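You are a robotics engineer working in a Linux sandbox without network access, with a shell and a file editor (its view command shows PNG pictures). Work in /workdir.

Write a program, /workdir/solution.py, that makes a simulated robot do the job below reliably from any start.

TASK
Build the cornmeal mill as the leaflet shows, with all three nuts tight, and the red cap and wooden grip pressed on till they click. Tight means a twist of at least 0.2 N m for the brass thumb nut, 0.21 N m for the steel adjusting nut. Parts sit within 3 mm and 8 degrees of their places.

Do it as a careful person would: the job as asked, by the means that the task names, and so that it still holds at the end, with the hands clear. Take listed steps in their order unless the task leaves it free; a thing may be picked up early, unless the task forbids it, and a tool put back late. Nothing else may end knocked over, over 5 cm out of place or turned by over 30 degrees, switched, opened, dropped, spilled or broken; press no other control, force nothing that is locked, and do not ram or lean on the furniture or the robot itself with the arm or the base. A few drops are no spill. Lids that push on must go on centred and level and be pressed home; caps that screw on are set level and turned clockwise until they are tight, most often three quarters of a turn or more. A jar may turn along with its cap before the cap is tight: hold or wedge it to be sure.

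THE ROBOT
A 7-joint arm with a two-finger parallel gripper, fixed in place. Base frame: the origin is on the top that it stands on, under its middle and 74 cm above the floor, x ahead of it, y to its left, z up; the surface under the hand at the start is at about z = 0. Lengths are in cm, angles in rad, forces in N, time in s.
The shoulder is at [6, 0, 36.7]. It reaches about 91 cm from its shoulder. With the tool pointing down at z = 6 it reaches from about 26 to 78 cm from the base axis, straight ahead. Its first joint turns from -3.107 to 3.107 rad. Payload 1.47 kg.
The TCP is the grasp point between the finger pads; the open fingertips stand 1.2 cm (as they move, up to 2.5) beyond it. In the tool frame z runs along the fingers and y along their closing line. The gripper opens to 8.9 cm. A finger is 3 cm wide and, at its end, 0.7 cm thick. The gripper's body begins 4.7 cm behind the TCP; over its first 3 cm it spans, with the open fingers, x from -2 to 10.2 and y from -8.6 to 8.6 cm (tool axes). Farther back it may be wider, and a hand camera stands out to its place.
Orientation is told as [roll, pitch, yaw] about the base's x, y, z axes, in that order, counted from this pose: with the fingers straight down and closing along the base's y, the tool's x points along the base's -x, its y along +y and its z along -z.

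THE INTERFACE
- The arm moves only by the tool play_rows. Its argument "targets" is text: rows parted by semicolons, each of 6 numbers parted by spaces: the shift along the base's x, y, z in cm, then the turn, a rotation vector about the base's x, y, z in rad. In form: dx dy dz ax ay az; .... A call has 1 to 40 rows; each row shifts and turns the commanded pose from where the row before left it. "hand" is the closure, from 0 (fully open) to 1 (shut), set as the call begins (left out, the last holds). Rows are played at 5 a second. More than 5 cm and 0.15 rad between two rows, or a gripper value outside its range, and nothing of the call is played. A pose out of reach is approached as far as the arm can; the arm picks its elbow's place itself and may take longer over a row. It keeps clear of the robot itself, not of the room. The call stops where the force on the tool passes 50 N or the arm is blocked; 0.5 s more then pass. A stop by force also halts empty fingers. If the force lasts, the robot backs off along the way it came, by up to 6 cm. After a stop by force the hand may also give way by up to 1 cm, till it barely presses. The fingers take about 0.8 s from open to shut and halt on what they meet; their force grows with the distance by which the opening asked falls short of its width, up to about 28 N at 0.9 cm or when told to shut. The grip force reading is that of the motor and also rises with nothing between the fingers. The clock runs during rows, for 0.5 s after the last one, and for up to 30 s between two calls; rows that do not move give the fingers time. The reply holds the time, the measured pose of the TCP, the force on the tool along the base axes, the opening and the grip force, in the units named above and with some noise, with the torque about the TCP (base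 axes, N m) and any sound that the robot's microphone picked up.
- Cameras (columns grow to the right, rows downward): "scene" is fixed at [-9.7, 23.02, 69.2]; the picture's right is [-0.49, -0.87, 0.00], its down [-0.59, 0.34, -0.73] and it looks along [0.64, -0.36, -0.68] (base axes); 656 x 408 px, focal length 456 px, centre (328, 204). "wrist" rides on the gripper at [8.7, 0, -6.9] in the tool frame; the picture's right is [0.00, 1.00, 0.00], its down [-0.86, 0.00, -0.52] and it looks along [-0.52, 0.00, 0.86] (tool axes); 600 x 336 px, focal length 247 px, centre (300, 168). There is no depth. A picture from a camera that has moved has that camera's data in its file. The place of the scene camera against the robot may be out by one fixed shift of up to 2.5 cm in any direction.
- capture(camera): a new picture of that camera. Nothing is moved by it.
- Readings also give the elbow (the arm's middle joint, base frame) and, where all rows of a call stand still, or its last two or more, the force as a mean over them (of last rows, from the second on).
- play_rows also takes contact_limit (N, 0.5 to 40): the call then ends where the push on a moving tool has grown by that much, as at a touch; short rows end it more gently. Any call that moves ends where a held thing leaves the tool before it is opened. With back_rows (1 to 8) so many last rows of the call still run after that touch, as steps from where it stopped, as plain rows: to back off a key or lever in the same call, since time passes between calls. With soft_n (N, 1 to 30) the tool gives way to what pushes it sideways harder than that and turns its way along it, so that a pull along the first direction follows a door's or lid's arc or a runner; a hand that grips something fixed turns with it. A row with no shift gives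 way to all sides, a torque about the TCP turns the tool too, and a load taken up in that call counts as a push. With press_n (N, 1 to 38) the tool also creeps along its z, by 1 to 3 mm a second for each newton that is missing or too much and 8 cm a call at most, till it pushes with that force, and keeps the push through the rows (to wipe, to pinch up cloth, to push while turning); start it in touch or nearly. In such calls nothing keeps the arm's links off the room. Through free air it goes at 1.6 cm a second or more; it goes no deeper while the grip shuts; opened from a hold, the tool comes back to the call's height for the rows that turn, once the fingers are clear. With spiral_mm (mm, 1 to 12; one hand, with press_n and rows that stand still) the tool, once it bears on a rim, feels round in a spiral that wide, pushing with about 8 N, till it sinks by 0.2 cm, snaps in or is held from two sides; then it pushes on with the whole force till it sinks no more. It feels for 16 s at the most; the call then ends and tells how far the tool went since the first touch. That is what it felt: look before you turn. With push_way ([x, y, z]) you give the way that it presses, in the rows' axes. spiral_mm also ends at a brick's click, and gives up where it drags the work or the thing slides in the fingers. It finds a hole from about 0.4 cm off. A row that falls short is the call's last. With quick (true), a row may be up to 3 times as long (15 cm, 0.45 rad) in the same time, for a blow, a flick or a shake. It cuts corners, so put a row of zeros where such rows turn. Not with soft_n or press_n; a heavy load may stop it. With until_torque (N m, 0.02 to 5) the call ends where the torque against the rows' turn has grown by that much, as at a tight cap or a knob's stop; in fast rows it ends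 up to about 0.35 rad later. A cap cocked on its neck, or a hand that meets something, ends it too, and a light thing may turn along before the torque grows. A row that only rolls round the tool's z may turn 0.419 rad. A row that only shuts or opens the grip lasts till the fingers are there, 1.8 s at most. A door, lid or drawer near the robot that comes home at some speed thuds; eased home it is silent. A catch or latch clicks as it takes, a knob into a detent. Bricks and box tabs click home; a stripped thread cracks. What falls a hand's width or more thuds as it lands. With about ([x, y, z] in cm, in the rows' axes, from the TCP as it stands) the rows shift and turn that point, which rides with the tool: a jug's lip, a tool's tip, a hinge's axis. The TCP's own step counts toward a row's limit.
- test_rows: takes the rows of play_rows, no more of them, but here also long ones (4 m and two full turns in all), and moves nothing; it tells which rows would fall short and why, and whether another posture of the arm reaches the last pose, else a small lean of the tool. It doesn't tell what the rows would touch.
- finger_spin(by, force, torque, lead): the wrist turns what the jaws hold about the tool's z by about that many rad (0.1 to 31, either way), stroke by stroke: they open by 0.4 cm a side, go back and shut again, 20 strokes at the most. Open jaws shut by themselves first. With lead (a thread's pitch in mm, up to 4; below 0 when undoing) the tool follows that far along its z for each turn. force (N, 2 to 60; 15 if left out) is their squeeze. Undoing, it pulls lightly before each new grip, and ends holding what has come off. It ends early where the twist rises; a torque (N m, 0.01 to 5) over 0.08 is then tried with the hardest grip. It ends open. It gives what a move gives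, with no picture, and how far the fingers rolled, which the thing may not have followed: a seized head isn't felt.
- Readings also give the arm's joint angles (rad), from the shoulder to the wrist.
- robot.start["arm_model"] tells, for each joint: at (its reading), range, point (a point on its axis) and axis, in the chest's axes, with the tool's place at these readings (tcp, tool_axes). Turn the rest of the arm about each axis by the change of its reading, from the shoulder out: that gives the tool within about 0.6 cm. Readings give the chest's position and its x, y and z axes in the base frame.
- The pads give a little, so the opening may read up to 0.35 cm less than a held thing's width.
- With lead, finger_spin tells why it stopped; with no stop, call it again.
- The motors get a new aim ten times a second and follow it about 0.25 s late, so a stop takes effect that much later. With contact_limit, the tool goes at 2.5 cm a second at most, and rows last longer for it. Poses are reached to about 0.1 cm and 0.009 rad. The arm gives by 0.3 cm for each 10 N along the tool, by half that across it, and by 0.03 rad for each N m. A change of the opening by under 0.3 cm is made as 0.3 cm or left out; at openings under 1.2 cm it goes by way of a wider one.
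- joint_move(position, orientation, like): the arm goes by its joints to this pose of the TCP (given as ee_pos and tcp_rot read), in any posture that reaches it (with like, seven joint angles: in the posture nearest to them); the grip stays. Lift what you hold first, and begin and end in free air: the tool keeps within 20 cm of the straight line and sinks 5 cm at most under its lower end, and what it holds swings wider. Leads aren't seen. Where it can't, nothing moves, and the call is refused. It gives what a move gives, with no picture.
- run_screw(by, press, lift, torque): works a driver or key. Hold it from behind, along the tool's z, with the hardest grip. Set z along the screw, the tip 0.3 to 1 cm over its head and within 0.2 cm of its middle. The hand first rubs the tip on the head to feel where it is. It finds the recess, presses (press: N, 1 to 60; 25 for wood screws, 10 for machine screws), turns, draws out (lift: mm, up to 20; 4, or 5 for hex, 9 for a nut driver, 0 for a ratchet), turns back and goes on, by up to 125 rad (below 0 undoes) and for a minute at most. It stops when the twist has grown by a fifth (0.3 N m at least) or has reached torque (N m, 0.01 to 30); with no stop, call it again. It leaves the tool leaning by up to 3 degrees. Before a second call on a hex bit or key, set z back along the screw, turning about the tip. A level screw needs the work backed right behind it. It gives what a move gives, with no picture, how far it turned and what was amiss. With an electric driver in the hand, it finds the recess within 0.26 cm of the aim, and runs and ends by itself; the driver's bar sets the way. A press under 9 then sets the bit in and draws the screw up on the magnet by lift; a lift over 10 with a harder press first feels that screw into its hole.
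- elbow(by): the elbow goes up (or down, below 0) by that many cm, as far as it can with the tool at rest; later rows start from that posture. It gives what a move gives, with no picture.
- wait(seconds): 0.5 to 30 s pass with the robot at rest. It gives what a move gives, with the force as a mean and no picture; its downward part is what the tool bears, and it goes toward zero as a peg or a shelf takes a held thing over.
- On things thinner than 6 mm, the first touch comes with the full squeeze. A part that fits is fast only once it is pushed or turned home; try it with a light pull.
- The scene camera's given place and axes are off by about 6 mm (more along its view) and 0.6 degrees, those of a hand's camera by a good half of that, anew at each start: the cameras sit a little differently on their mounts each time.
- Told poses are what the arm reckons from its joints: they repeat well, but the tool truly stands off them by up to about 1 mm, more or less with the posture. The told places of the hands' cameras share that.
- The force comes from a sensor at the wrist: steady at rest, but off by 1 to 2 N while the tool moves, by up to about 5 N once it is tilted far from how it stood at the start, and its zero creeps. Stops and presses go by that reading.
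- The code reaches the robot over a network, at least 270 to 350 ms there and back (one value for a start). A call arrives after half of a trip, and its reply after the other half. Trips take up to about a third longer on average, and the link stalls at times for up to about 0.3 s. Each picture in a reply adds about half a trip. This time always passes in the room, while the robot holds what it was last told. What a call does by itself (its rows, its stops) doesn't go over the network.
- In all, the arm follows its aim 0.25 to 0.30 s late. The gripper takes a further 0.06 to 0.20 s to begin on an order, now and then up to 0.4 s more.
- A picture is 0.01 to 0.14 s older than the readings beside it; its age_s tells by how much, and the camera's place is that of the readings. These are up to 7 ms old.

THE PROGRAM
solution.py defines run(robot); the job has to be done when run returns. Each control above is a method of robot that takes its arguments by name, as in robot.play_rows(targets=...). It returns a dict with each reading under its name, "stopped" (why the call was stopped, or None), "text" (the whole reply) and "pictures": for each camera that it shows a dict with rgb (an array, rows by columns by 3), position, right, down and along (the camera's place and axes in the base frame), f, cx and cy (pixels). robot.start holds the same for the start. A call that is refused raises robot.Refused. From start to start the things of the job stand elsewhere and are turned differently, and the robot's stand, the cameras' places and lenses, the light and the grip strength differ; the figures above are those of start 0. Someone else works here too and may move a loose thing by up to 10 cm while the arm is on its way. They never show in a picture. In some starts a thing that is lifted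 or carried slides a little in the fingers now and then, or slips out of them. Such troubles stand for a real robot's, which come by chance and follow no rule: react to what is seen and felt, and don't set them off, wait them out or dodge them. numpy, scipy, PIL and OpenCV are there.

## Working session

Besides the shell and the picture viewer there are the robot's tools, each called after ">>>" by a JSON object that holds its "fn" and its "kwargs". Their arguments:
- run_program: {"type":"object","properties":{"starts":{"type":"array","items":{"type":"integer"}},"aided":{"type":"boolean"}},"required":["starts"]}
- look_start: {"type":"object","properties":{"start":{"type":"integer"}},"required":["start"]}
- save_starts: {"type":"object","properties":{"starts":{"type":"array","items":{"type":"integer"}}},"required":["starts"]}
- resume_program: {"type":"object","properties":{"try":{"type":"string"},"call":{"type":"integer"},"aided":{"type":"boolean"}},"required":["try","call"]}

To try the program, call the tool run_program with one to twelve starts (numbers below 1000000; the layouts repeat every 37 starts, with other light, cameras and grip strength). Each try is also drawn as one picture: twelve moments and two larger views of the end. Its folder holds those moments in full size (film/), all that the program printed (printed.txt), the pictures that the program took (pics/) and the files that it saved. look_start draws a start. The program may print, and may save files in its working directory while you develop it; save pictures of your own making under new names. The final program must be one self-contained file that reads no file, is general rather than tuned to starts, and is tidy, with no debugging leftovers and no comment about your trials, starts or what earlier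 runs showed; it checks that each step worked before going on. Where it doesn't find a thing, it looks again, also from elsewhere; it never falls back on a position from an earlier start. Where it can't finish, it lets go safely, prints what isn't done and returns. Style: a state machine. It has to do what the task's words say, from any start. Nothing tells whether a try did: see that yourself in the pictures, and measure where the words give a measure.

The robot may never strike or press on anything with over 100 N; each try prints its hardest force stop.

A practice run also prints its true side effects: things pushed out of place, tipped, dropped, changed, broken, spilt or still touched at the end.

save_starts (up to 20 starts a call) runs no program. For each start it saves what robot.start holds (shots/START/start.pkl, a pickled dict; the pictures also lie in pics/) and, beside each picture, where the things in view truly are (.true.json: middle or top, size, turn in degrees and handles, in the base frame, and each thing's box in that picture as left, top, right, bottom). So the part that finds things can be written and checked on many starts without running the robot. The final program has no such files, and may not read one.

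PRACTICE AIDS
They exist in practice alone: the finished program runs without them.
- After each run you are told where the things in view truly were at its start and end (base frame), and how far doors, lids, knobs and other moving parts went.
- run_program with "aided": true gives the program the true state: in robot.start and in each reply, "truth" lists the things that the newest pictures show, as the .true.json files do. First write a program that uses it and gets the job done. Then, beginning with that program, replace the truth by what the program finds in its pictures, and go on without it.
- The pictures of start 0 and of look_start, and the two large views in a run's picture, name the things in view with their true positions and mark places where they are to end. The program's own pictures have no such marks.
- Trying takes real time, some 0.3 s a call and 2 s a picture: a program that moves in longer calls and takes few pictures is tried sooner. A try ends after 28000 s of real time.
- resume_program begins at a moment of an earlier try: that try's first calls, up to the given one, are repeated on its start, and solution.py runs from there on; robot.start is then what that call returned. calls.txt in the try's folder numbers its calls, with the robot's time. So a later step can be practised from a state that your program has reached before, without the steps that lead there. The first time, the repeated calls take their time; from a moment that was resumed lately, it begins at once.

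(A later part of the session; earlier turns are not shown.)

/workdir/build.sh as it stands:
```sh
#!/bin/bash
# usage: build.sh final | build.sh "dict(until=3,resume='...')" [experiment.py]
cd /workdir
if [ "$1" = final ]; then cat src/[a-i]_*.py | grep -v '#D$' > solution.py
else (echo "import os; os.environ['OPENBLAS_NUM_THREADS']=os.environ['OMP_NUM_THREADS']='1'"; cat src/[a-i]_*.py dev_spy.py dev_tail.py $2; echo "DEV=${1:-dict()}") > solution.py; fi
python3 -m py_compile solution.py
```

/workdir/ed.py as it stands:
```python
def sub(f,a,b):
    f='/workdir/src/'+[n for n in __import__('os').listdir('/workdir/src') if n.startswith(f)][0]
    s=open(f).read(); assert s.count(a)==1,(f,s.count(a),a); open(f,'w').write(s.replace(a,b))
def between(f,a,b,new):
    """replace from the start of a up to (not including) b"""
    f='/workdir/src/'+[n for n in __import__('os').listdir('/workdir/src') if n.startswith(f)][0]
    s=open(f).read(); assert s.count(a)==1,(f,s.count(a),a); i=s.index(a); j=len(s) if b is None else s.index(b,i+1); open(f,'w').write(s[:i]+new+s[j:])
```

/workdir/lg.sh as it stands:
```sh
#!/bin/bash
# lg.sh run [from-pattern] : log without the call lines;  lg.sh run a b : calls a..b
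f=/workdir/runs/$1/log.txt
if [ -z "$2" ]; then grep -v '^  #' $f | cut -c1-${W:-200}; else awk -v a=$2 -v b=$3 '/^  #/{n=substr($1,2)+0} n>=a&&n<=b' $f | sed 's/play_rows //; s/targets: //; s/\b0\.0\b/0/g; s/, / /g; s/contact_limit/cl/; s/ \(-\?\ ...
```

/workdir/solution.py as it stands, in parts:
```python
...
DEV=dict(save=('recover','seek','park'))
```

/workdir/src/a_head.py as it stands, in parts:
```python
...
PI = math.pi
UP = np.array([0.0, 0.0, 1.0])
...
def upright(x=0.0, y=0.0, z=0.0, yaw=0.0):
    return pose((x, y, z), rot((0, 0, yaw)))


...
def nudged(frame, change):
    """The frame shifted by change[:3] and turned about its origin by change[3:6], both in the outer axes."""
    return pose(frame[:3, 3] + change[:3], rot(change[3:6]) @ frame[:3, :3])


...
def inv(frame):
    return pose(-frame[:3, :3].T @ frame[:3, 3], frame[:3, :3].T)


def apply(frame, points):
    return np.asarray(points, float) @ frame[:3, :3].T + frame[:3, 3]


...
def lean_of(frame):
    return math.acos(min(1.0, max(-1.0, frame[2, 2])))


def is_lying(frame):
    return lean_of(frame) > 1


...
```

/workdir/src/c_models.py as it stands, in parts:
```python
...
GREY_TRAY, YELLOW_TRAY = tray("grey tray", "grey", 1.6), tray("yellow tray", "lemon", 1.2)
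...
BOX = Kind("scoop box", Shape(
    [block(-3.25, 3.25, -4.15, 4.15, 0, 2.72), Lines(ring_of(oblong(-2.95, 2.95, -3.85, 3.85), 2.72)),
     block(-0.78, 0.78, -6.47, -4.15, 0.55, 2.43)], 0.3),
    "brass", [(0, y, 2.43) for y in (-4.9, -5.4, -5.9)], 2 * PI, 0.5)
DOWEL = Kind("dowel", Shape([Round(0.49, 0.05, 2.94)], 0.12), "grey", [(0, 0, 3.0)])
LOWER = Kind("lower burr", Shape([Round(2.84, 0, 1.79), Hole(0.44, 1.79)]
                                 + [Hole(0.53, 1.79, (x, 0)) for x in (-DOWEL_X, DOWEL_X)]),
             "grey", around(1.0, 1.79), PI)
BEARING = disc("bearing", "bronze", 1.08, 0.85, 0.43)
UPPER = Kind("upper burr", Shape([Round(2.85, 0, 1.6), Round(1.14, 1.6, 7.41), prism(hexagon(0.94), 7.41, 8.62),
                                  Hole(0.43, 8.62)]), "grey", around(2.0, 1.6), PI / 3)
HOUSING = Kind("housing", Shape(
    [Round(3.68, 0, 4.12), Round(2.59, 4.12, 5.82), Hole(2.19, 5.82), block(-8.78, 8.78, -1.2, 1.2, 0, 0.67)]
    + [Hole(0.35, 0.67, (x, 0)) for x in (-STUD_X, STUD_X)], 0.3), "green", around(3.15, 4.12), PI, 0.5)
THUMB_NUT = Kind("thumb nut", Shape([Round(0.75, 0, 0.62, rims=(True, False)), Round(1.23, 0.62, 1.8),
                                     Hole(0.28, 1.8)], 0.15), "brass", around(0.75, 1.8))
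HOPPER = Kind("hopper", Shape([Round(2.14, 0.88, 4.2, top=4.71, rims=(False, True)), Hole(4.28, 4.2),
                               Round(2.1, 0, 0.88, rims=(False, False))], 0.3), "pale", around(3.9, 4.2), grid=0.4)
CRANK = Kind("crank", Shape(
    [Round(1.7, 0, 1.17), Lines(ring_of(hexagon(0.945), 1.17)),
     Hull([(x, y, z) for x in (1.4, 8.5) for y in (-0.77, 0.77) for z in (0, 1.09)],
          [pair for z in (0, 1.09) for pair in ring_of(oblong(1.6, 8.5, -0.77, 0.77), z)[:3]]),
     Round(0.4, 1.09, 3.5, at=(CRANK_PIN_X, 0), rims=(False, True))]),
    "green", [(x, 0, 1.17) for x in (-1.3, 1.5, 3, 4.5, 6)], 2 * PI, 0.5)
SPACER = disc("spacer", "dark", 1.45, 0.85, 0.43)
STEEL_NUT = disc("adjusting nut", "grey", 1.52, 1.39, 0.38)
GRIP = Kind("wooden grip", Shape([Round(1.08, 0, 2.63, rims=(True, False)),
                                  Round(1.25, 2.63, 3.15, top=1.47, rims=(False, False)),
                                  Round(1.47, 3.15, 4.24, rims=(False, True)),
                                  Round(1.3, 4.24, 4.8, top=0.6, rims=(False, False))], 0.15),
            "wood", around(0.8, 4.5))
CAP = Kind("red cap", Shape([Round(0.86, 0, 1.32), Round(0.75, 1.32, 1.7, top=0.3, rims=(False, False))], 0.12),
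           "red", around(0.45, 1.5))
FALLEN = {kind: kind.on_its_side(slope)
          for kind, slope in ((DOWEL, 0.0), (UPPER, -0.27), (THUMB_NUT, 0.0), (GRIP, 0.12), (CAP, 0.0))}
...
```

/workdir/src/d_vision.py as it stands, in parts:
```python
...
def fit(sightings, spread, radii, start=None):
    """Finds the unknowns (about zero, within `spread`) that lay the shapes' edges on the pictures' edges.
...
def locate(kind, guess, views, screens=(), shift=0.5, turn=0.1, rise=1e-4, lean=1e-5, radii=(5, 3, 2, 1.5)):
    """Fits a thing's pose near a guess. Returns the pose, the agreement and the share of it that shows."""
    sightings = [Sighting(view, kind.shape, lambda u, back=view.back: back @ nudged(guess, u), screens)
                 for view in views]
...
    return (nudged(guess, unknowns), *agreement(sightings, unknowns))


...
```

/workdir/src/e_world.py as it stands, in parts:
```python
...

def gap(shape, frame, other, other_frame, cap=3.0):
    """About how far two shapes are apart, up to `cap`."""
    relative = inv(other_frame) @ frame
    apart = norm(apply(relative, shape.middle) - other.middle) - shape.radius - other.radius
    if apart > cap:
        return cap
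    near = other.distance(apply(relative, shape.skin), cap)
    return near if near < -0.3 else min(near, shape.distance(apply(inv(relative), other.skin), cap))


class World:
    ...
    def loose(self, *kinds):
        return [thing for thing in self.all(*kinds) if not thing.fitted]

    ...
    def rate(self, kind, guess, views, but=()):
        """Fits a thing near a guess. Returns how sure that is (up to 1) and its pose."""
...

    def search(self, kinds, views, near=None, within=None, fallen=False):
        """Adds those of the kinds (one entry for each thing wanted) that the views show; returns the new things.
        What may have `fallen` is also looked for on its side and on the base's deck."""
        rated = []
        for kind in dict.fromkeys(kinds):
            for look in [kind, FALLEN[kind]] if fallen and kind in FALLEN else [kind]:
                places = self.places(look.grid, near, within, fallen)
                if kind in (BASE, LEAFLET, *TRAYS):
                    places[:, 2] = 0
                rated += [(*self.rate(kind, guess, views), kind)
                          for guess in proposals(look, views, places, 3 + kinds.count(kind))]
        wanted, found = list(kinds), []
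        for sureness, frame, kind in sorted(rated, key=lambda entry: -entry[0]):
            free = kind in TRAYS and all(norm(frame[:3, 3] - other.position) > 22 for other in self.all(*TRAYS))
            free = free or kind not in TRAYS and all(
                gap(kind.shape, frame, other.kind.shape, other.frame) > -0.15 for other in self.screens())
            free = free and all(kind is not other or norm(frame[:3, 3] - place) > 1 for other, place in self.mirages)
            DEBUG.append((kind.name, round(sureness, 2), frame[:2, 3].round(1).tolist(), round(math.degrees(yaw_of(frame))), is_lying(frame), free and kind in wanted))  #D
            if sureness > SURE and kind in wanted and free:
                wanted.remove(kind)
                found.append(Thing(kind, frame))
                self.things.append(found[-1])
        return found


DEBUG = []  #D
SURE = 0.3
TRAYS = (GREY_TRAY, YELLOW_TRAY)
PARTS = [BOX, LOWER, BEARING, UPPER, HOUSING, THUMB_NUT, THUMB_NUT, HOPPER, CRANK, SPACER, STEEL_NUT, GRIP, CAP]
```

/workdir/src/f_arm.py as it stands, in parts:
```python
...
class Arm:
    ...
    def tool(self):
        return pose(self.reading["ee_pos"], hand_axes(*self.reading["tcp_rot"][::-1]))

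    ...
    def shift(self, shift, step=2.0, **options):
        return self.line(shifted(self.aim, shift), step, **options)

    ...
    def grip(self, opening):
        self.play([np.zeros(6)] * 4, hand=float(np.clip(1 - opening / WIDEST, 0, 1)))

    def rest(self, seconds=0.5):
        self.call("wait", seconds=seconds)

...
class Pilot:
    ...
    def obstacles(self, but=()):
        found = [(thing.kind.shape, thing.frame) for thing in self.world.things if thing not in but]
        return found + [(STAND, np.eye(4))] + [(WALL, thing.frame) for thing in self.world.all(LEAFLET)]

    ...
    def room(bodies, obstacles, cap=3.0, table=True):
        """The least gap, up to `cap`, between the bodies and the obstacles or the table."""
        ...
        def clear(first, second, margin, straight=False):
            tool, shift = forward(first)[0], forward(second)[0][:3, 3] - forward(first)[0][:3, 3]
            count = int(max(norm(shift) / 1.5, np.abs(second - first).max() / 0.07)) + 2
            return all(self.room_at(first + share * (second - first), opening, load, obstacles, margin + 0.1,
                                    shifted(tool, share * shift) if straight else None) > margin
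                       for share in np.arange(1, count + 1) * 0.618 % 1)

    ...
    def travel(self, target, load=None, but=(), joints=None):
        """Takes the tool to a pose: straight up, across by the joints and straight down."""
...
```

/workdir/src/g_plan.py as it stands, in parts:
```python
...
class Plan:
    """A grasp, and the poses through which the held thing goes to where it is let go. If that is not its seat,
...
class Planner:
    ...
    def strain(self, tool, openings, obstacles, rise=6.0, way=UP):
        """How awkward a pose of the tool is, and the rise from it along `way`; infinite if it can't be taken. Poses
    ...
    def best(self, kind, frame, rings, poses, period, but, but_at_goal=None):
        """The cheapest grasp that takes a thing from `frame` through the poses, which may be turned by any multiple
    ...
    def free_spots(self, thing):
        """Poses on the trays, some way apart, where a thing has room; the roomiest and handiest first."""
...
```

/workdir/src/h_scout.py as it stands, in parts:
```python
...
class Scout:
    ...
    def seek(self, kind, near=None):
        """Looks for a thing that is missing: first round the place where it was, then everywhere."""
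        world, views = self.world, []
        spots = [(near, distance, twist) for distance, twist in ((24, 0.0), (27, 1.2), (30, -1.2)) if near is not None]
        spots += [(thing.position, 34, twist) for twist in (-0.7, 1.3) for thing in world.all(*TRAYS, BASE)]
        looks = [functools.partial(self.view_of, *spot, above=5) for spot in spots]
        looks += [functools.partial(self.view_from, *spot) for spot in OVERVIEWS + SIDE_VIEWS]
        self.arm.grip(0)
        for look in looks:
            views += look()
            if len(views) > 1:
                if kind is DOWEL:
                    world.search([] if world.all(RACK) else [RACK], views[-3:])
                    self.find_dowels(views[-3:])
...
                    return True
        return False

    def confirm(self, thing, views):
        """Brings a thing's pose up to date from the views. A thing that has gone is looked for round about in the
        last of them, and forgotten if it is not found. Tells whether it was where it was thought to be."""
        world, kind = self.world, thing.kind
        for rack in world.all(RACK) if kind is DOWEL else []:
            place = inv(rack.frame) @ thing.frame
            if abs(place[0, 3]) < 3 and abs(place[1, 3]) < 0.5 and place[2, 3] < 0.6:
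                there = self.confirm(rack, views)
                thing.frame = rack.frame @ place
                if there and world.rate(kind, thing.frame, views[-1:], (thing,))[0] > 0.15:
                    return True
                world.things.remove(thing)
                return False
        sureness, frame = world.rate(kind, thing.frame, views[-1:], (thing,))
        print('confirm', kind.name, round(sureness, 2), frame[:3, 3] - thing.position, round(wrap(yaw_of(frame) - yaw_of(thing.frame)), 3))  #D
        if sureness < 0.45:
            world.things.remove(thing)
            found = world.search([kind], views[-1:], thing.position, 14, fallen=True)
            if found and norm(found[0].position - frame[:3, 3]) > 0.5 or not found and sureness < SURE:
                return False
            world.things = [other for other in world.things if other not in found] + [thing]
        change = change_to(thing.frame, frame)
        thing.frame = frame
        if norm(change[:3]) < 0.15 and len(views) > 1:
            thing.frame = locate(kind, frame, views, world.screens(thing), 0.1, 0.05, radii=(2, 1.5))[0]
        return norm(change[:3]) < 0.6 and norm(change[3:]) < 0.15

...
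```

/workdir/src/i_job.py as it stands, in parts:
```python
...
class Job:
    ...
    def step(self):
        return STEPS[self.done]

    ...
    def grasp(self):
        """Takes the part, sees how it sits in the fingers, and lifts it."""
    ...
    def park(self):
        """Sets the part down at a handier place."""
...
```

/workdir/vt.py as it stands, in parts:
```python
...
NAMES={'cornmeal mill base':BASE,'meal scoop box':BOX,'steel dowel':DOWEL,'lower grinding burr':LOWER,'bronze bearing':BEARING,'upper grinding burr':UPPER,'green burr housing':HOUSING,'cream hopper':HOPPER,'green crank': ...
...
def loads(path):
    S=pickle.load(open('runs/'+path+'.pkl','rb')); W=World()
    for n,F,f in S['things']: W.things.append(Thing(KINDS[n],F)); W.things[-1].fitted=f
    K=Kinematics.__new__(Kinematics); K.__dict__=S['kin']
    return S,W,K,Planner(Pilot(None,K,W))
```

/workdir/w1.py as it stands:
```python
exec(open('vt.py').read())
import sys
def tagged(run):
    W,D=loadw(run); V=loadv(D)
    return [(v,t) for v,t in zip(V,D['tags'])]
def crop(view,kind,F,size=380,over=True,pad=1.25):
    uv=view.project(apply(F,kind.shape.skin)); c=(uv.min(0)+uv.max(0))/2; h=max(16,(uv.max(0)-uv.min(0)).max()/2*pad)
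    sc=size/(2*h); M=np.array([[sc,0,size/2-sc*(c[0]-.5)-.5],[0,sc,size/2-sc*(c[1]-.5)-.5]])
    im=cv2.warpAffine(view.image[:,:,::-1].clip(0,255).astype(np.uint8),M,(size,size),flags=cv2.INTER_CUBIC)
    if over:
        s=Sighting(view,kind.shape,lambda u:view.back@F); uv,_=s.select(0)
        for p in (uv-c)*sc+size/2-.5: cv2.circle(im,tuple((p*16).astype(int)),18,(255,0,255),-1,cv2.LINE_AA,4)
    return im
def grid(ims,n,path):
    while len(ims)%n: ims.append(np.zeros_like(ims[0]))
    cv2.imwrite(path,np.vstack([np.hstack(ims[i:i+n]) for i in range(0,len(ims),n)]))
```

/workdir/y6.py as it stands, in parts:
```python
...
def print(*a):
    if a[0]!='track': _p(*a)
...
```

```bash
cd /workdir && for r in 047_start11 047_start13; do echo --- $r; awk '/^  #/{n=$1; if (match($0,/\|\| .*/)) tr=substr($0,RSTART,110)} /^== /{st=$2} /^####|^[a-z]+: |^Not done|^Traceback|Error|^held|^== park|^== seek/{print n, substr($0,1,90), (/^####|^held|^== seek/?tr:"")}' runs/$r/log.txt | cut -c1-190; done
```

```text
--- 047_start11
#50 ######## TEST dowel 
#63 held 0.25 [-0.033 -0.009 -0.013] [-0.002  0.002  0.   ] || dowel[16.0, 45.5, 2.2] y0 t1 z0.7
#74 ######## DROPPED || dowel[30.0, 34.6, 1.9] y11 t0 z0.4
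#91 held 0.32 [-0.039 -0.012 -0.024] [-0.003  0.    -0.001] || dowel[21.0, 45.5, 2.2] y0 t1 z0.7
#92 ######## RETAKEN dowel [21.03  45.518  0.679] 0.0003390676913613346 || dowel[21.0, 45.4, 5.2] y0 t1 z3.7
#102 ######## TEST upper burr || dowel[21.0, 45.6, 2.2] y0 t0 z0.7
#116 held 0.65 [ 0.009 -0.005 -0.035] [ 0.004 -0.003 -0.013] || dowel[21.0, 45.6, 2.2] y0 t0 z0.7
#125 ######## DROPPED || burr[29.1, 43.6, 4.7] y-3 t0 z0.4
#126 == seek upper burr || burr[29.1, 43.6, 4.7] y-3 t0 z0.4
#145 held 0.62 [ 0.047 -0.008 -0.03 ] [ 0.002  0.002 -0.008] || burr[29.0, 43.6, 4.7] y-3 t0 z0.4
#146 ######## RETAKEN upper burr [29.099 43.562  0.401] 0.0008070149616588502 || burr[29.0, 43.6, 7.7] y-3 t0 z3.4
#154 ######## TEST thumb nut || burr[29.0, 43.6, 4.7] y-2 t0 z0.4
#166 held 0.52 [ 0.014 -0.    -0.027] [-0.    -0.003 -0.005] || nut[23.0, 29.9, 1.3] y0 t0 z0.4
#175 ######## DROPPED || nut[21.8, 28.1, 1.3] y2 t0 z0.4
#188 held 0.58 [0.035 0.004 0.039] [ 0.001 -0.    -0.001] || nut[21.8, 28.1, 1.3] y2 t0 z0.4
#189 ######## RETAKEN thumb nut [16.001 29.953  0.377] 0.0018911733416424352 || nut[16.0, 29.9, 4.3] y0 t0 z3.4
#199 ######## TEST wooden grip || nut[16.0, 29.9, 1.3] y0 t0 z0.4
#211 held 0.53 [0.052 0.014 0.047] [ 0.003 -0.001 -0.004] || grip[69.0, 33.9, 2.8] y0 t0 z0.4
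#224 ######## DROPPED || grip[35.2, 40.0, 2.3] y-29 t68 z-0.6
#225 == seek wooden grip || grip[35.2, 40.0, 2.3] y-29 t68 z-0.6
#238 approach: the wooden grip is not where it was 
#238 == seek wooden grip || grip[35.2, 40.0, 2.3] y-29 t68 z-0.6
#249 approach: the wooden grip is not where it was 
#249 == seek wooden grip || grip[35.2, 40.0, 2.3] y-29 t68 z-0.6
#260 approach: the wooden grip is not where it was 
#260 == seek wooden grip || grip[35.2, 40.0, 2.3] y-29 t68 z-0.6
#271 approach: the wooden grip is not where it was 
#271 == seek wooden grip || grip[35.2, 40.0, 2.3] y-29 t68 z-0.6
#282 approach: the wooden grip is not where it was 
#282 == seek wooden grip || grip[35.2, 40.0, 2.3] y-29 t68 z-0.6
#293 approach: the wooden grip is not where it was 
#293 == seek wooden grip || grip[35.2, 40.0, 2.3] y-29 t68 z-0.6
#304 approach: the wooden grip is not where it was 
#304 == seek wooden grip || grip[35.2, 40.0, 2.3] y-29 t68 z-0.6
#315 approach: the wooden grip is not where it was 
#315 == seek wooden grip || grip[35.2, 40.0, 2.3] y-29 t68 z-0.6
#326 approach: the wooden grip is not where it was 
#327 Not done: wooden grip, red cap. 
#327 ######## TEST red cap || grip[35.2, 40.0, 2.3] y-29 t68 z-0.6
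#339 held 0.48 [-0.031 -0.001  0.049] [-0.     0.004 -0.002] || cap[68.0, 26.4, 1.3] y0 t0 z0.4
#351 ######## DROPPED || cap[26.0, 37.9, 1.3] y-12 t90 z0.3; grip[33.1, 42.1, 1.8] y-65 t83 z-0.2
#352 == seek red cap || cap[26.0, 37.9, 1.3] y-12 t90 z0.3; grip[33.1, 42.1, 1.8] y-65 t83 z-0.2
#368 approach: the red cap is not where it was 
#368 drag: the red cap can't be reached 
#368 == seek red cap || cap[26.0, 37.9, 1.3] y-12 t90 z0.3; grip[33.1, 42.1, 1.8] y-65 t83 z-0.2
#384 approach: the red cap is not where it was 
#384 drag: the red cap can't be reached 
#384 == seek red cap || cap[26.0, 37.9, 1.3] y-12 t90 z0.3; grip[33.1, 42.1, 1.8] y-65 t83 z-0.2
#400 approach: the red cap is not where it was 
#414 held 0.02 [ 0.025 -0.002  0.028] [-0.001  0.001 -0.001] || cap[26.0, 37.9, 1.3] y-11 t90 z0.3
#415 grasp: the fingers have missed the red cap 
#430 held 0.05 [ 0.018 -0.002 -0.02 ] [-0.001  0.001 -0.001] || bearing[24.0, 37.4, 0.9] y-1 t0 z0.4; cap[26.0, 37.8, 1.3] y-3 t90 z0.3
#431 grasp: the fingers have missed the red cap 
#442 approach: the red cap is not where it was 
#456 held 0.18 [ 0.007 -0.001  0.04 ] [-0.     0.001 -0.001] || bearing[23.9, 37.3, 0.9] y-2 t0 z0.4; cap[26.1, 37.7, 1.3] y-1 t91 z0.3
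#457 grasp: the fingers have missed the red cap 
#458 Not done: red cap. 
--- 047_start13
#52 ######## TEST dowel 
#64 held 0.39 [-0.042  0.005 -0.018] [ 0.001 -0.002 -0.003] || dowel[35.6, 24.9, 2.2] y-34 t1 z0.7
#76 ######## DROPPED || dowel[64.1, -28.7, 0.9] y-78 t90 z0.2
#92 held 0.32 [-0.071  0.002  0.033] [0. 0. 0.] || dowel[31.5, 27.7, 2.2] y-35 t2 z0.7
#93 ######## RETAKEN dowel [31.521 27.686  0.709] 0.000407510198047967 || dowel[31.4, 27.7, 5.2] y-35 t2 z3.7
#101 ######## TEST upper burr || dowel[31.5, 27.7, 2.2] y-35 t1 z0.7
#115 held 0.62 [-0.082  0.002 -0.04 ] [ 0.     0.001 -0.   ] || dowel[31.5, 27.7, 2.2] y-35 t1 z0.7
#124 ######## DROPPED || burr[40.3, 17.1, 4.7] y-49 t0 z0.4
#125 == seek upper burr || burr[40.3, 17.1, 4.7] y-49 t0 z0.4
#144 held 0.67 [-0.03   0.015  0.019] [0.002 0.001 0.006] || burr[40.3, 17.1, 4.7] y-49 t0 z0.4
#145 ######## RETAKEN upper burr [40.263 17.086  0.394] 0.0009378870928552476 || burr[40.3, 17.0, 7.8] y-49 t0 z3.5
#153 ######## TEST thumb nut || burr[40.3, 17.1, 4.9] y-49 t0 z0.6
#158 approach: the thumb nut is not where it was 
#166 approach: the thumb nut is not where it was 
#178 held 0.7 [-0.028  0.006  0.009] [ 0.002  0.001 -0.001] || burr[40.3, 17.1, 4.9] y-49 t0 z0.6
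#189 ######## DROPPED || burr[40.2, 17.1, 4.7] y-50 t0 z0.4; nut[43.3, 20.1, 1.5] y-142 t51 z-0.3
#204 held 0.64 [-0.004  0.008  0.001] [0.003 0.    0.003] || nut[22.7, 14.9, 1.3] y-35 t0 z0.4
#205 == park thumb nut 
#220 approach: the thumb nut is not where it was 
#232 held 0.36 [0.111 0.003 0.018] [ 0.001 -0.001 -0.004] || dowel[64.5, -30.6, 0.9] y-78 t90 z0.3; nut[62.7, -29.2, 1.4] y-99 t10 z0.2
#233 ######## RETAKEN thumb nut [ 62.632 -28.985   0.407] 0.0013642700546156706 || nut[62.7, -29.2, 4.4] y-99 t10 z3.2
#241 ######## TEST wooden grip || dowel[64.5, -30.6, 0.9] y-76 t90 z0.3; nut[62.7, -29.3, 1.3] y-98 t0 z0.4; cap[59.8, -22.3, 1.2] y-45 t0 z0
#253 held 0.57 [ 0.076 -0.01   0.   ] [-0.002 -0.003 -0.001] || grip[65.7, -17.7, 2.8] y-45 t0 z0.4
#265 ######## DROPPED || box[32.9, 4.5, 1.8] y-32 t0 z0.4; dowel[30.8, 28.2, 2.2] y-43 t0 z0.7; burr[27.0, 21.1, 1.3] y-34 t0 z0.4; 
#266 == seek wooden grip || box[32.9, 4.5, 1.8] y-32 t0 z0.4; dowel[30.8, 28.2, 2.2] y-43 t0 z0.7; burr[27.0, 21.1, 1.3] y-34 t0 z0.4; 
#276 drag: the wooden grip can't be reached 
#276 == seek wooden grip || box[32.9, 4.5, 1.8] y-32 t0 z0.4; dowel[30.8, 28.2, 2.2] y-43 t0 z0.7; burr[27.0, 21.1, 1.3] y-34 t0 z0.4; 
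#301 approach: the wooden grip is not where it was 
#305 approach: the wooden grip is not where it was 
#315 approach: the wooden grip is not where it was 
#315 drag: the wooden grip can't be reached 
#315 == seek wooden grip || box[32.9, 4.5, 1.8] y-32 t0 z0.4; dowel[30.8, 28.2, 2.2] y-43 t0 z0.7; burr[27.0, 21.1, 1.3] y-34 t0 z0.4; 
#335 approach: the wooden grip is not where it was 
#349 held -0.07 [-0.01   0.    -0.054] [0. 0. 0.] || box[32.0, 3.3, 1.8] y-32 t0 z0.4; dowel[30.1, 27.0, 2.2] y-44 t0 z0.7; burr[26.2, 20.0, 1.3] y-34 t0 z0.4; 
#350 grasp: the fingers have missed the wooden grip 
#355 approach: the wooden grip is not where it was 
#355 drag: the wooden grip can't be reached 
#356 Not done: wooden grip, red cap. 
#356 ######## TEST red cap || box[32.0, 3.3, 1.8] y-32 t0 z0.4; dowel[30.1, 27.0, 2.2] y-44 t0 z0.7; burr[26.2, 20.0, 1.3] y-34 t0 z0.4; 
#369 held 0.48 [-0.012  0.002  0.047] [ 0.001 -0.    -0.002] || cap[59.7, -22.3, 1.3] y-45 t0 z0.4
#378 ######## DROPPED || cap[65.0, -22.6, 1.3] y-46 t0 z0.4
#379 == seek red cap || cap[65.0, -22.6, 1.3] y-46 t0 z0.4
#398 held 0.4 [ 0.042 -0.002  0.03 ] [-0. -0. -0.] || cap[65.0, -22.6, 1.3] y-46 t0 z0.4
#399 ######## RETAKEN red cap [ 65.021 -22.585   0.395] 0.001404850803186098 || cap[65.0, -22.7, 4.3] y-46 t0 z3.4
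```

```bash
cd /workdir && ./lg.sh 047_start13 254 266 | cut -c1-200 | grep -v capture | tail -8; ./lg.sh 047_start13 336 349 | cut -c1-250 | grep -v "capture\|wait"; cat > z4.py <<'EOF'
exec(open('w1.py').read())
ims=[]
for run,st,kind,a,b in (('047_start11',225,GRIP,225,239),('047_start11',352,CAP,352,369),('047_start13',266,GRIP,266,277)):
    VT=[(v,t) for v,t in tagged(run) if a<=t['n']<=b]
    S,W,K,P=loads(f'{run}/st_{st}')
    seek=[v for v,t in VT if t['state']=='seek']; app=[v for v,t in VT if t['state']!='seek']
    DEBUG.clear(); f=W.search([kind],seek[-3:],fallen=True); print(run,len(seek),[d[1:] for d in DEBUG[:5]])
    T=[x for v,t in VT for x in t['truth'] if NAMES.get(x['name']) is kind]; print(T[-1:] and {k:T[-1][k] for k in ('centre','yaw','tilt')})
    F=f[0].frame
    for v in (seek[-2:]+app[-1:]+seek[:1])[:3]: ims.append(crop(v,kind,F,260,pad=2))
    if app:
        W.things.remove(f[0]); DEBUG.clear(); W.search([kind],app[-1:],F[:3,3],14,True); print('  near',[d[1:] for d in DEBUG[:4]])
grid(ims,3,'z.png')
EOF
export OMP_NUM_THREADS=1 OPENBLAS_NUM_THREADS=1; python3 z4.py
```

```text
######## DROPPED
== recover wooden grip
saved 265 cpu 43
  #266 t476.9 {(3 [0 0 3.0]) cl: 8} -> [48.11 16.88 15.24] [0.002 -.798 2.615] F [0.4 .6 .5] M [-0.07 -.03 .05] o 0 22.5    
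== choose wooden grip
saved 266 cpu 43
== seek wooden grip
saved 266 cpu 43
  #336 t613.9 {(4 [0 0 0]) hand: .5168539325842697} -> [29.01 -4.34 6.77] [0.003 1.0 -.583] F [0 .9 .5] M [-0.08 -.07 .08] o 4.24 0    
  #337 t615.4 {(2 [-0.019 .041 3.031 .003 -.002 0])} -> [29.03 -4.32 9.78] [0.003 .998 -.583] F [0.5 .8 0] M [-0.05 .02 .09] o 4.24 0    
  #338 t616.8 joint_move {like: [-1.14 .54 .71 2.44 -.12 1.17 -2.74]} -> [26.24 -2.93 9.73] [0.002 .902 -.634] F [0.2 .9 .5] M [-0.09 -.05 .08] o 4.24 .2 [-1.127 .545 .703 2.438 -.117 1.171 -2.745]   
  #339 t618.0 {(1 [-0.001 0 -2.43])} -> [26.23 -2.88 7.27] [0.002 .906 -.633] F [0.1 1.0 .7] M [-0.12 -.08 .08] o 4.24 0    
confirm wooden grip .34 [-0.014  .011  .   ] -.022
  #342 t622.2 {(3 [-1.907 1.216 -1.775 0 0 -.022]) cl: 5} -> [24.34 -1.7 5.6] [0.002 .904 -.658] F [-0.3 .8 .9] M [-0.11 -.12 .05] o 4.24 .1    
confirm wooden grip .31 [-0.013 -.013 -.   ] -.025
== grasp wooden grip
  #345 t625.6 {(1 [-0.114 -.146 0 0 0 -.025])} -> [24.26 -1.85 5.52] [0.002 .904 -.677] F [0.3 .8 .6] M [-0.09 -.05 .07] o 4.24 .1    
  #346 t628.7 {(11 [-1.91 1.555 -1.955]) cl: 5} -> [22.33 -.28 3.62] [0.002 .904 -.677] F [0.2 .6 .1] M [-0.05 -.03 .05] o 4.24 .1    
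  #347 t631.0 {(4 [0 0 0]) hand: 1.0} -> [22.48 -.19 3.63] [0.011 .903 -.679] F [2.7 4.4 1.3] M [-0.01 -.14 .09] o .32 26.0    || box[32.0 3.3 1.8] y-32 t0 z0.4; dowel[30.1 27.0 2.2] y-44 t0 z0.7; burr[26.2 20.0 1.3] y-34 t0 z0.4; bearing[32.3 15.9 .
held -.07 [-0.01   .    -.054] [0. . .]
047_start11 2 [(0.52, [33.3, 38.6], 37, True, True), (0.39, [23.2, 29.2], 0, False, False), (0.35, [18.1, 30.7], 0, False, False), (0.27, [29.8, 30.4], -1, True, False), (0.25, [25.6, 37.1], 0, False, False)]
{'centre': [35.2, 40.0, 2.3], 'yaw': -29.0, 'tilt': 68}
  near [(0.26, [33.4, 26.4], 0, False, False), (0.25, [27.1, 31.7], 0, False, False), (0.25, [38.6, 31.8], 0, False, True), (0.2, [21.9, 47.4], -78, True, False)]
047_start11 2 [(0.68, [26.1, 38.0], 0, False, True), (0.36, [26.2, 38.7], -105, True, False), (0.34, [25.4, 38.1], -7, True, False), (0.34, [26.7, 37.9], -6, True, False), (0.18, [25.9, 37.4], -105, True, False)]
{'centre': [26.0, 37.9, 1.3], 'yaw': -12.0, 'tilt': 90}
  near [(0.59, [26.2, 38.7], -102, True, True), (0.45, [25.2, 38.0], -3, True, False), (0.42, [26.6, 38.1], 0, False, False), (0.29, [26.5, 38.0], -3, True, False)]
047_start13 2 [(0.55, [42.6, 16.4], 10, True, False), (0.34, [36.2, -2.9], 53, True, True), (0.26, [36.3, 23.7], 0, False, False), (0.24, [35.3, 16.9], 0, False, False), (0.23, [36.7, 7.4], 0, False, False)]
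{'centre': [44.8, 16.8, 1.8], 'yaw': -67.0, 'tilt': 83}
```

View /workdir/z.png

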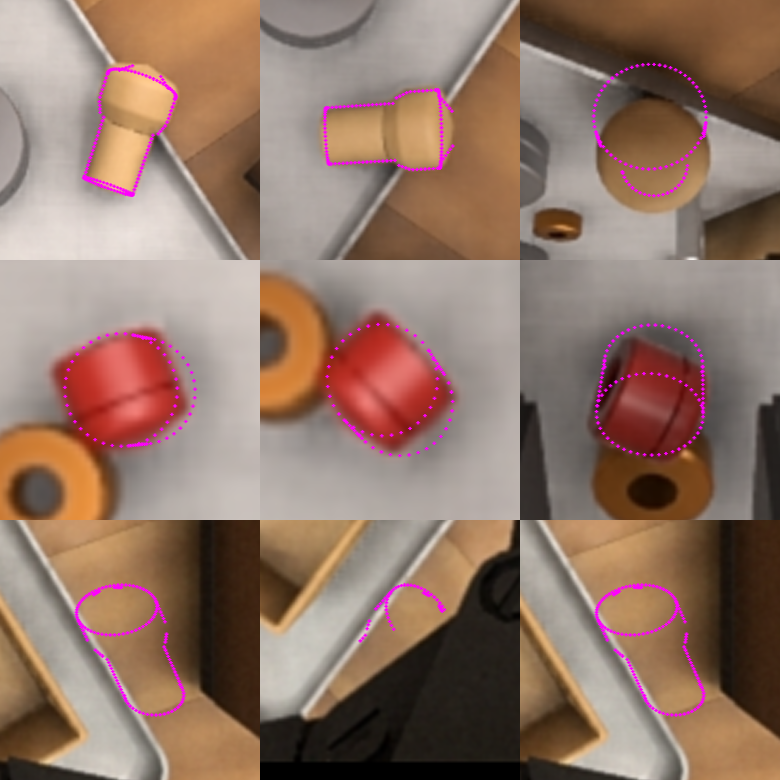

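```bash
cd /workdir && cat > e1.py <<'EOF'
exec(open('ed.py').read())
sub('d_','''    unknowns = fit(sightings, (shift, shift, rise, lean, lean, turn if kind.period or is_lying(guess) else 1e-5), radii)
''','''    if is_lying(guess) and len(views) > 1:
        rise, lean = 0.2, 0.1
    unknowns = fit(sightings, (shift, shift, rise, lean, lean, turn if kind.period or is_lying(guess) else 1e-5), radii)
''')
sub('e_','''fallen=False):
        """Adds''','''fallen=False, least=SURE):
        """Adds''')
sub('e_','if sureness > SURE and kind in wanted and free:','if sureness > (QUITE_SURE if is_lying(frame) else least) and kind in wanted and free:')
sub('e_','''DEBUG = []  #D
SURE = 0.3
TRAYS = (GREY_TRAY, YELLOW_TRAY)
PARTS = [BOX, LOWER, BEARING, UPPER, HOUSING, THUMB_NUT, THUMB_NUT, HOPPER, CRANK, SPACER, STEEL_NUT, GRIP, CAP]


''','')
sub('e_','''def gap(shape''','''DEBUG = []  #D
SURE, QUITE_SURE = 0.3, 0.45
TRAYS = (GREY_TRAY, YELLOW_TRAY)
PARTS = [BOX, LOWER, BEARING, UPPER, HOUSING, THUMB_NUT, THUMB_NUT, HOPPER, CRANK, SPACER, STEEL_NUT, GRIP, CAP]


def gap(shape''')
sub('h_','''                if world.loose(kind) or world.search([kind], views[-3:], fallen=True):
                    return True
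        return False
''','''                if world.loose(kind) or world.search([kind], views[-3:], fallen=True, least=QUITE_SURE):
                    return True
        return bool(world.search([kind], views, fallen=True))
''')
sub('h_','if sureness < 0.45:','if sureness < QUITE_SURE:')
EOF
python3 e1.py; tail -c 200 src/e_world.py | cat -A | tail -4; cat > x2.py <<'EOF'
def go(job,state,halt):
    DEV['halt']=halt
    try: job.run(state)
    except Done: return True
def experiment(job):
    go(job,'survey',('choose',)); P=job.planner
    for done in (1,5,7,13,14):
        job.done=done; job.setbacks=0; job.origin=job.seat=job.held=None; kind=job.step.kind
        print('######## TEST',job.name)
        if not go(job,'choose',('aim',)): continue
        others=job.world.loose(kind); others.remove(job.thing)
        for o in others: o.fitted=True
        obs=job.pilot.obstacles((job.thing,)); best=None
        for spot in P.free_spots(job.thing)[:25]:
            for yaw in np.arange(12)*PI/6+.2:
                for a in (1.25,-1.25):
                    F=upright(*spot[:2,3],0,yaw); tool=F@inv(job.held); F=nudged(F,np.r_[0,0,0,tool[:3,1]*a])
                    F[:3,3]+=spot[:3,3]+UP*(kind.shape.high[0]+1.6)-apply(F,kind.shape.middle); tool=F@inv(job.held)
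                    r=job.pilot.room([(kind.shape,F)],obs,table=False)
                    if r>1.2 and (best is None or r>best[0]+.2) and P.strain(tool,(3,),obs,3)<3.5: best=(r,F)
        if best is None: print('######## NO SPOT')
        else:
            job.pilot.travel(best[1]@inv(job.held),job.load,(job.thing,)); job.arm.grip(job.plan.grasp.loose+1); job.arm.rest(2); job.arm.shift(6*UP); job.arm.grip(0)
            print('######## DROPPED')
            if not go(job,'recover',('aim',)): continue
        print('######## RETAKEN',job.name,job.origin[:3,3],lean_of(job.origin))
        job.plan=Plan(job.plan.grasp,[job.origin],'choose'); job.park(); job.arm.shift(6*UP)
EOF
./build.sh "dict(save=('recover','seek','park'))" x2.py; cat > ly.sh <<'EOF'
for r in "$@"; do echo --- $r; awk '/^  #/{n=$1; if (match($0,/\|\| .*/)) tr=substr($0,RSTART,70)} /^####|^[a-z]+: |^Not done|^Traceback|Error|^== park/{print n, substr($0,1,70), (/^####.*DROP|^####.*RETA/?tr:"")}' runs/$r/log.txt | cut -c1-150; done
EOF
chmod +x ly.sh
```

```text
                self.things.append(found[-1])$
        return found$
$
$
```

>>> {"fn": "run_program", "kwargs": {"starts": [11,15], "aided": true}}

```text
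start 11: the program ran to its end; ended at 840 s after 468 calls; force stops 0; side effects: none; picture: runs/048_start11/film.png
truly, at the start (base frame, cm): cornmeal mill base middle [49.7, 30.2, 10.3], turned 14.0 degrees; meal scoop box middle [30.8, 26.6, 1.8], turned 0.0 degrees; steel dowel middle [16.0, 45.5, 2.2], turned 0.0 degrees; steel dowel middle [21.0, 45.5, 2.2], turned 0.0 degrees; lower grinding burr middle [16.5, 37.5, 1.3], turned 0.0 degrees; bronze bearing middle [24.0, 37.5, 0.9], turned 0.0 degrees; upper grinding burr middle [31.2, 43.0, 4.7], turned 0.0 degrees; green burr housing middle [74.5, 44.0, 3.3], turned 0.0 degrees; cream hopper middle [82.2, 33.5, 2.5], turned 0.0 degrees; green crank middle [74.5, 8.5, 1.8], turned -30.0 degrees; black spacer middle [16.0, 23.0, 0.9], turned 0.0 degrees; brass thumb nut middle [16.0, 30.0, 1.3], turned 0.0 degrees; brass thumb nut middle [23.0, 30.0, 1.3], turned 0.0 degrees; steel adjusting nut middle [25.9, 6.7, 0.7], turned 23.0 degrees; red spindle cap middle [68.0, 26.5, 1.3], turned 0.0 degrees; wooden crank grip middle [69.0, 34.0, 2.8], turned 0.0 degrees
truly, at the end (base frame, cm): cornmeal mill base middle [49.7, 30.2, 10.3], turned 14.0 degrees; meal scoop box middle [30.8, 26.6, 1.8], turned 0.0 degrees; steel dowel middle [30.2, 35.8, 1.9], turned 97.0 degrees; lower grinding burr middle [16.5, 37.5, 1.3], turned 0.0 degrees; bronze bearing middle [24.0, 37.5, 0.9], turned 0.0 degrees; upper grinding burr middle [30.5, 42.6, 4.7], turned 149.0 degrees; green burr housing middle [74.5, 44.0, 3.3], turned 0.0 degrees; cream hopper middle [82.2, 33.5, 2.5], turned 0.0 degrees; green crank middle [74.5, 8.5, 1.8], turned -30.0 degrees; black spacer middle [16.0, 23.0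, 0.9], turned 0.0 degrees; brass thumb nut middle [16.0, 30.0, 1.3], turned 0.0 degrees; brass thumb nut middle [22.3, 32.0, 1.3], turned 26.0 degrees; steel adjusting nut middle [25.9, 6.7, 0.7], turned 23.0 degrees; red spindle cap middle [68.1, 26.5, 1.3], turned 0.0 degrees; pale yellow enamel tray middle [76.0, 34.0, 0.6], turned 0.0 degrees; mill leaflet middle [50.0, 59.7, 13.3], turned 0.0 degrees

start 15: the program ran to its end; ended at 783 s after 416 calls; force stops 0; side effects: none; picture: runs/048_start15/film.png
truly, at the start (base frame, cm): cornmeal mill base middle [57.1, -6.7, 10.3], turned -155.0 degrees; meal scoop box middle [37.3, -0.3, 1.8], turned -44.0 degrees; steel dowel middle [39.8, 23.6, 2.2], turned -44.0 degrees; lower grinding burr middle [34.6, 17.5, 1.3], turned -44.0 degrees; bronze bearing middle [40.0, 12.3, 0.9], turned -44.0 degrees; upper grinding burr middle [49.0, 11.2, 4.7], turned -44.0 degrees; green burr housing middle [81.5, -20.2, 3.3], turned -48.0 degrees; cream hopper middle [78.9, -32.9, 2.5], turned -48.0 degrees; green crank middle [62.8, -42.0, 1.8], turned -25.0 degrees; black spacer middle [24.2, 7.4, 0.9], turned -44.0 degrees; brass thumb nut middle [29.0, 12.4, 1.3], turned -44.0 degrees; brass thumb nut middle [34.1, 7.6, 1.3], turned -44.0 degrees; steel adjusting nut middle [29.2, 2.5, 1.1], turned -44.0 degrees; red spindle cap middle [64.2, -27.1, 1.3], turned -48.0 degrees; wooden crank grip middle [70.4, -22.8, 2.8], turned -48.0 degrees; pale yellow enamel tray middle [75.1, -28.0, 0.6], turned -48.0 degrees
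truly, at the end (base frame, cm): cornmeal mill base middle [57.1, -6.7, 10.3], turned -155.0 degrees; meal scoop box middle [37.3, -0.3, 1.8], turned -44.0 degrees; steel dowel middle [39.8, 23.6, 2.2], turned -44.0 degrees; steel dowel middle [67.0, -31.0, 0.9], turned -123.0 degrees; lower grinding burr middle [34.6, 17.5, 1.3], turned -44.0 degrees; bronze bearing middle [40.0, 12.3, 0.9], turned -44.0 degrees; upper grinding burr middle [48.7, 12.2, 4.7], turned -108.0 degrees; green burr housing middle [81.5, -20.2, 3.3], turned -48.0 degrees; cream hopper middle [78.9, -32.9, 2.5], turned -48.0 degrees; green crank middle [62.8, -42.0, 1.8], turned -25.0 degrees; black spacer middle [24.2, 7.4, 0.9], turned -44.0 degrees; brass thumb nut middle [64.6, -34.2, 1.3], turned -148.0 degrees; brass thumb nut middle [34.1, 7.6, 1.3], turned -44.0 degrees; steel adjusting nut middle [29.2, 2.5, 1.1], turned -44.0 degrees; red spindle cap middle [64.2, -27.1, 1.3], turned -48.0 degrees; wooden crank grip middle [53.2, 11.2, 2.8], turned 9.0 degrees
```

```bash
cd /workdir && ./ly.sh 048_start11 048_start15 | awk '{k=$2$3$4$5$6} k!=p{print} {p=k}'
```

```text
--- 048_start11
#50 ######## TEST dowel 
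#74 ######## DROPPED || dowel[22.8, 23.5, 0.9] y56 t90 z0.2
#96 grasp: the fingers met something on their way to the dowel 
#102 approach: the dowel is not where it was 
#125 grasp: the fingers met something on their way to the dowel 
#168 approach: the dowel is not where it was 
#181 == park dowel 
#207 ######## RETAKEN dowel [30.29  35.82   0.415] 0.0016362836165053404 || dowel[30.3, 35.9, 4.9] y97 t2 z3.4
#217 ######## TEST upper burr 
#243 ######## DROPPED || burr[30.5, 42.7, 4.7] y149 t0 z0.4
#266 ######## RETAKEN upper burr [30.451 42.628  0.389] 0.00132116585304898 || burr[30.4, 42.7, 7.8] y149 t0 z3.5
#274 ######## TEST thumb nut 
#296 ######## DROPPED || nut[73.2, 24.2, 1.7] y130 t90 z-0.1
#308 approach: the thumb nut is not where it was 
#323 == park thumb nut 
#350 ######## RETAKEN thumb nut [22.35  31.983  0.384] 0.001281865225467031 || nut[22.4, 32.0, 4.3] y26 t0 z3.4
#360 ######## TEST wooden grip 
#385 ######## DROPPED || grip[69.6, 33.0, 1.8] y-6 t83 z-0.5
#408 == park wooden grip 
#435 ######## RETAKEN wooden grip [26.629 45.983  0.399] 0.0016906368208345 || grip[26.6, 46.0, 5.8] y151 t0 z3.4
#445 ######## TEST red cap 
#460 ######## NO SPOT 
#460 ######## RETAKEN red cap [68.019 26.403  0.383] 0.0020397821920439363 || cap[68.0, 26.5, 4.2] y0 t0 z3.4
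--- 048_start15
#51 ######## TEST dowel 
#74 ######## DROPPED || dowel[65.7, -32.8, 0.9] y-125 t90 z0.2
#86 approach: the dowel is not where it was 
#152 drag: the dowel can't be reached 
#185 approach: the dowel is not where it was 
#199 Not done: dowel, dowel, lower burr, bearing, upper burr, housing, thum 
#199 ######## TEST upper burr 
#222 ######## DROPPED || burr[48.7, 12.2, 4.7] y-107 t0 z0.4
#245 ######## RETAKEN upper burr [48.672 12.213  0.406] 0.00138970952634323 || burr[48.7, 12.2, 7.7] y-107 t0 z3.4
#253 ######## TEST thumb nut 
#277 ######## DROPPED || nut[64.5, -34.1, 1.3] y-147 t180 z0.4
#301 ######## RETAKEN thumb nut [ 64.886 -33.923   0.385] 0.000246185052562 || nut[64.6, -34.2, 4.3] y-148 t180 z3.4
#309 ######## TEST wooden grip 
#331 ######## DROPPED || grip[69.8, -22.6, 1.8] y87 t83 z-0.5
#357 == park wooden grip 
#383 ######## RETAKEN wooden grip [53.207 11.141  0.369] 0.0007586189457768 || grip[53.2, 11.2, 5.8] y9 t1 z3.4
#393 ######## TEST red cap 
#408 ######## NO SPOT 
#408 ######## RETAKEN red cap [ 64.156 -27.156   0.394] 0.00120060853023218 || cap[64.1, -27.2, 4.2] y-48 t0 z3.4
```

```bash
cd /workdir && ./lg.sh 048_start11 84 96 | cut -c1-170 | grep -v "capture\|wait\|^==\|^saved" | tail -7; cat > z4.py <<'EOF'
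exec(open('w1.py').read())
ims=[]
for run,st,kind,a,b in (('048_start15',75,DOWEL,75,112),('048_start11',75,DOWEL,75,97)):
    VT=[(v,t) for v,t in tagged(run) if a<=t['n']<=b]
    S,W,K,P=loads(f'{run}/st_{st}')
    seek=[v for v,t in VT if t['state']=='seek']; app=[v for v,t in VT if t['state']!='seek']
    T=[x for v,t in VT for x in t['truth'] if NAMES.get(x['name']) is kind and x['tilt']>45]; print(T[-1:] and {k:T[-1][k] for k in ('centre','yaw','tilt')})
    c=T[-1]['centre']; G=max((W.rate(kind,upright(c[0],c[1],.4,y)@FALLEN[kind].rest,seek[:4]) for y in np.arange(12)*PI/12),key=lambda r:r[0]); print('true',G[0],apply(G[1],(0,0,1.5)),lean_of(G[1]))
    for k in (2,3,4):
        S,W,K,P=loads(f'{run}/st_{st}'); DEBUG.clear(); f=W.search([kind],seek[:k][-3:],fallen=True); print(run,k,[d[1:] for d in DEBUG[:4]], f and (apply(f[0].frame,(0,0,1.5)),round(lean_of(f[0].frame),2)))
    for v in seek[:2]+app[:2]: ims.append(crop(v,kind,G[1],220,pad=2)); print(round(W.rate(kind,G[1],[v],f)[0],2),end=' ')
    while len(ims)%4: ims.append(ims[0]*0)
grid(ims,4,'z.png')
EOF
export OMP_NUM_THREADS=1 OPENBLAS_NUM_THREADS=1; python3 z4.py
```

```text
  #89 t173.1 {(3 [0.001 .001 -8.976 -0 0 0])} -> [22.3 23.88 8.54] [0.002 0 2.543] F [0.6 0 -.1] M [0.01 .09 -.01] o 2.4 .1    
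confirm dowel .42 [-0.087  .522 -.   ] .122
  #92 t177.4 {(3 [-0.224 .292 -2.946 0 0 .122]) cl: 5} -> [22.1 24.18 5.58] [0 .002 2.67] F [0.2 -.2 -.2] M [0.03 .04 0] o 2.4 0    
confirm dowel .31 [-0.097  .043  .   ] .024
  #95 t180.7 {(1 [-0.157 .024 .011 -.006 -.012 .024])} -> [21.92 24.17 5.57] [0.003 .014 2.691] F [0.4 -.2 0] M [0.03 .07 -.01] o 2.4 .1    
  #96 t183.8 {(11 [0.038 -.019 -3.054]) cl: 5} -> [22.02 24.21 2.93] [0.003 .014 2.691] F [0.2 0 .3] M [0.03 .12 0] o 2.4 0  stopped in row 11: the force on the tool chan
grasp: the fingers met something on their way to the dowel
{'centre': [65.7, -32.8, 0.9], 'yaw': -125.0, 'tilt': 90}
true 0.47064195172245155 [ 65.719 -32.918   0.945] 1.5341560122558202
048_start15 2 [(0.53, [64.5, -32.1], 147, True, True), (0.38, [67.1, -33.6], 147, True, False), (0.14, [65.0, -32.4], 0, False, False), (0.12, [66.4, -43.8], 0, False, False)] (array([ 65.731, -32.906,   0.931]), 1.58)
048_start15 3 [(0.49, [64.5, -32.1], 149, True, True), (0.41, [67.1, -33.6], 150, True, False), (0.25, [59.8, -11.1], 0, False, False), (0.24, [65.1, -32.2], 0, False, False)] (array([ 65.776, -32.851,   0.763]), 1.64)
048_start15 4 [(0.52, [64.5, -32.1], 147, True, True), (0.4, [67.1, -33.5], 145, True, False), (0.25, [59.8, -11.1], 0, False, False), (0.16, [56.9, -12.6], 0, False, False)] (array([ 65.735, -32.917,   0.909]), 1.59)
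0.46 0.47 0.41 0.44 {'centre': [22.8, 23.5, 0.9], 'yaw': 56.0, 'tilt': 90}
true 0.4703054946794152 [22.905 23.466  0.602] 1.6819132339002498
048_start11 2 [(0.38, [15.4, 37.2], 0, False, False), (0.36, [36.2, 45.3], -89, True, True), (0.36, [34.5, 46.3], 67, True, True), (0.36, [17.0, 37.1], 0, False, False)] (array([44.227, 30.081,  7.68 ]), 0.0)
048_start11 3 [(0.47, [24.1, 22.6], -33, True, True), (0.45, [21.6, 24.3], 146, True, False), (0.37, [36.2, 42.6], -91, True, False), (0.37, [36.2, 40.8], -92, True, False)] (array([22.912, 23.469,  0.499]), 1.66)
048_start11 4 [(0.47, [24.1, 22.6], -33, True, True), (0.45, [21.6, 24.3], 146, True, False), (0.37, [36.2, 42.6], -91, True, False), (0.37, [36.2, 40.8], -92, True, False)] (array([22.912, 23.469,  0.499]), 1.66)
0.36 0.44 0.42 0.36 
```

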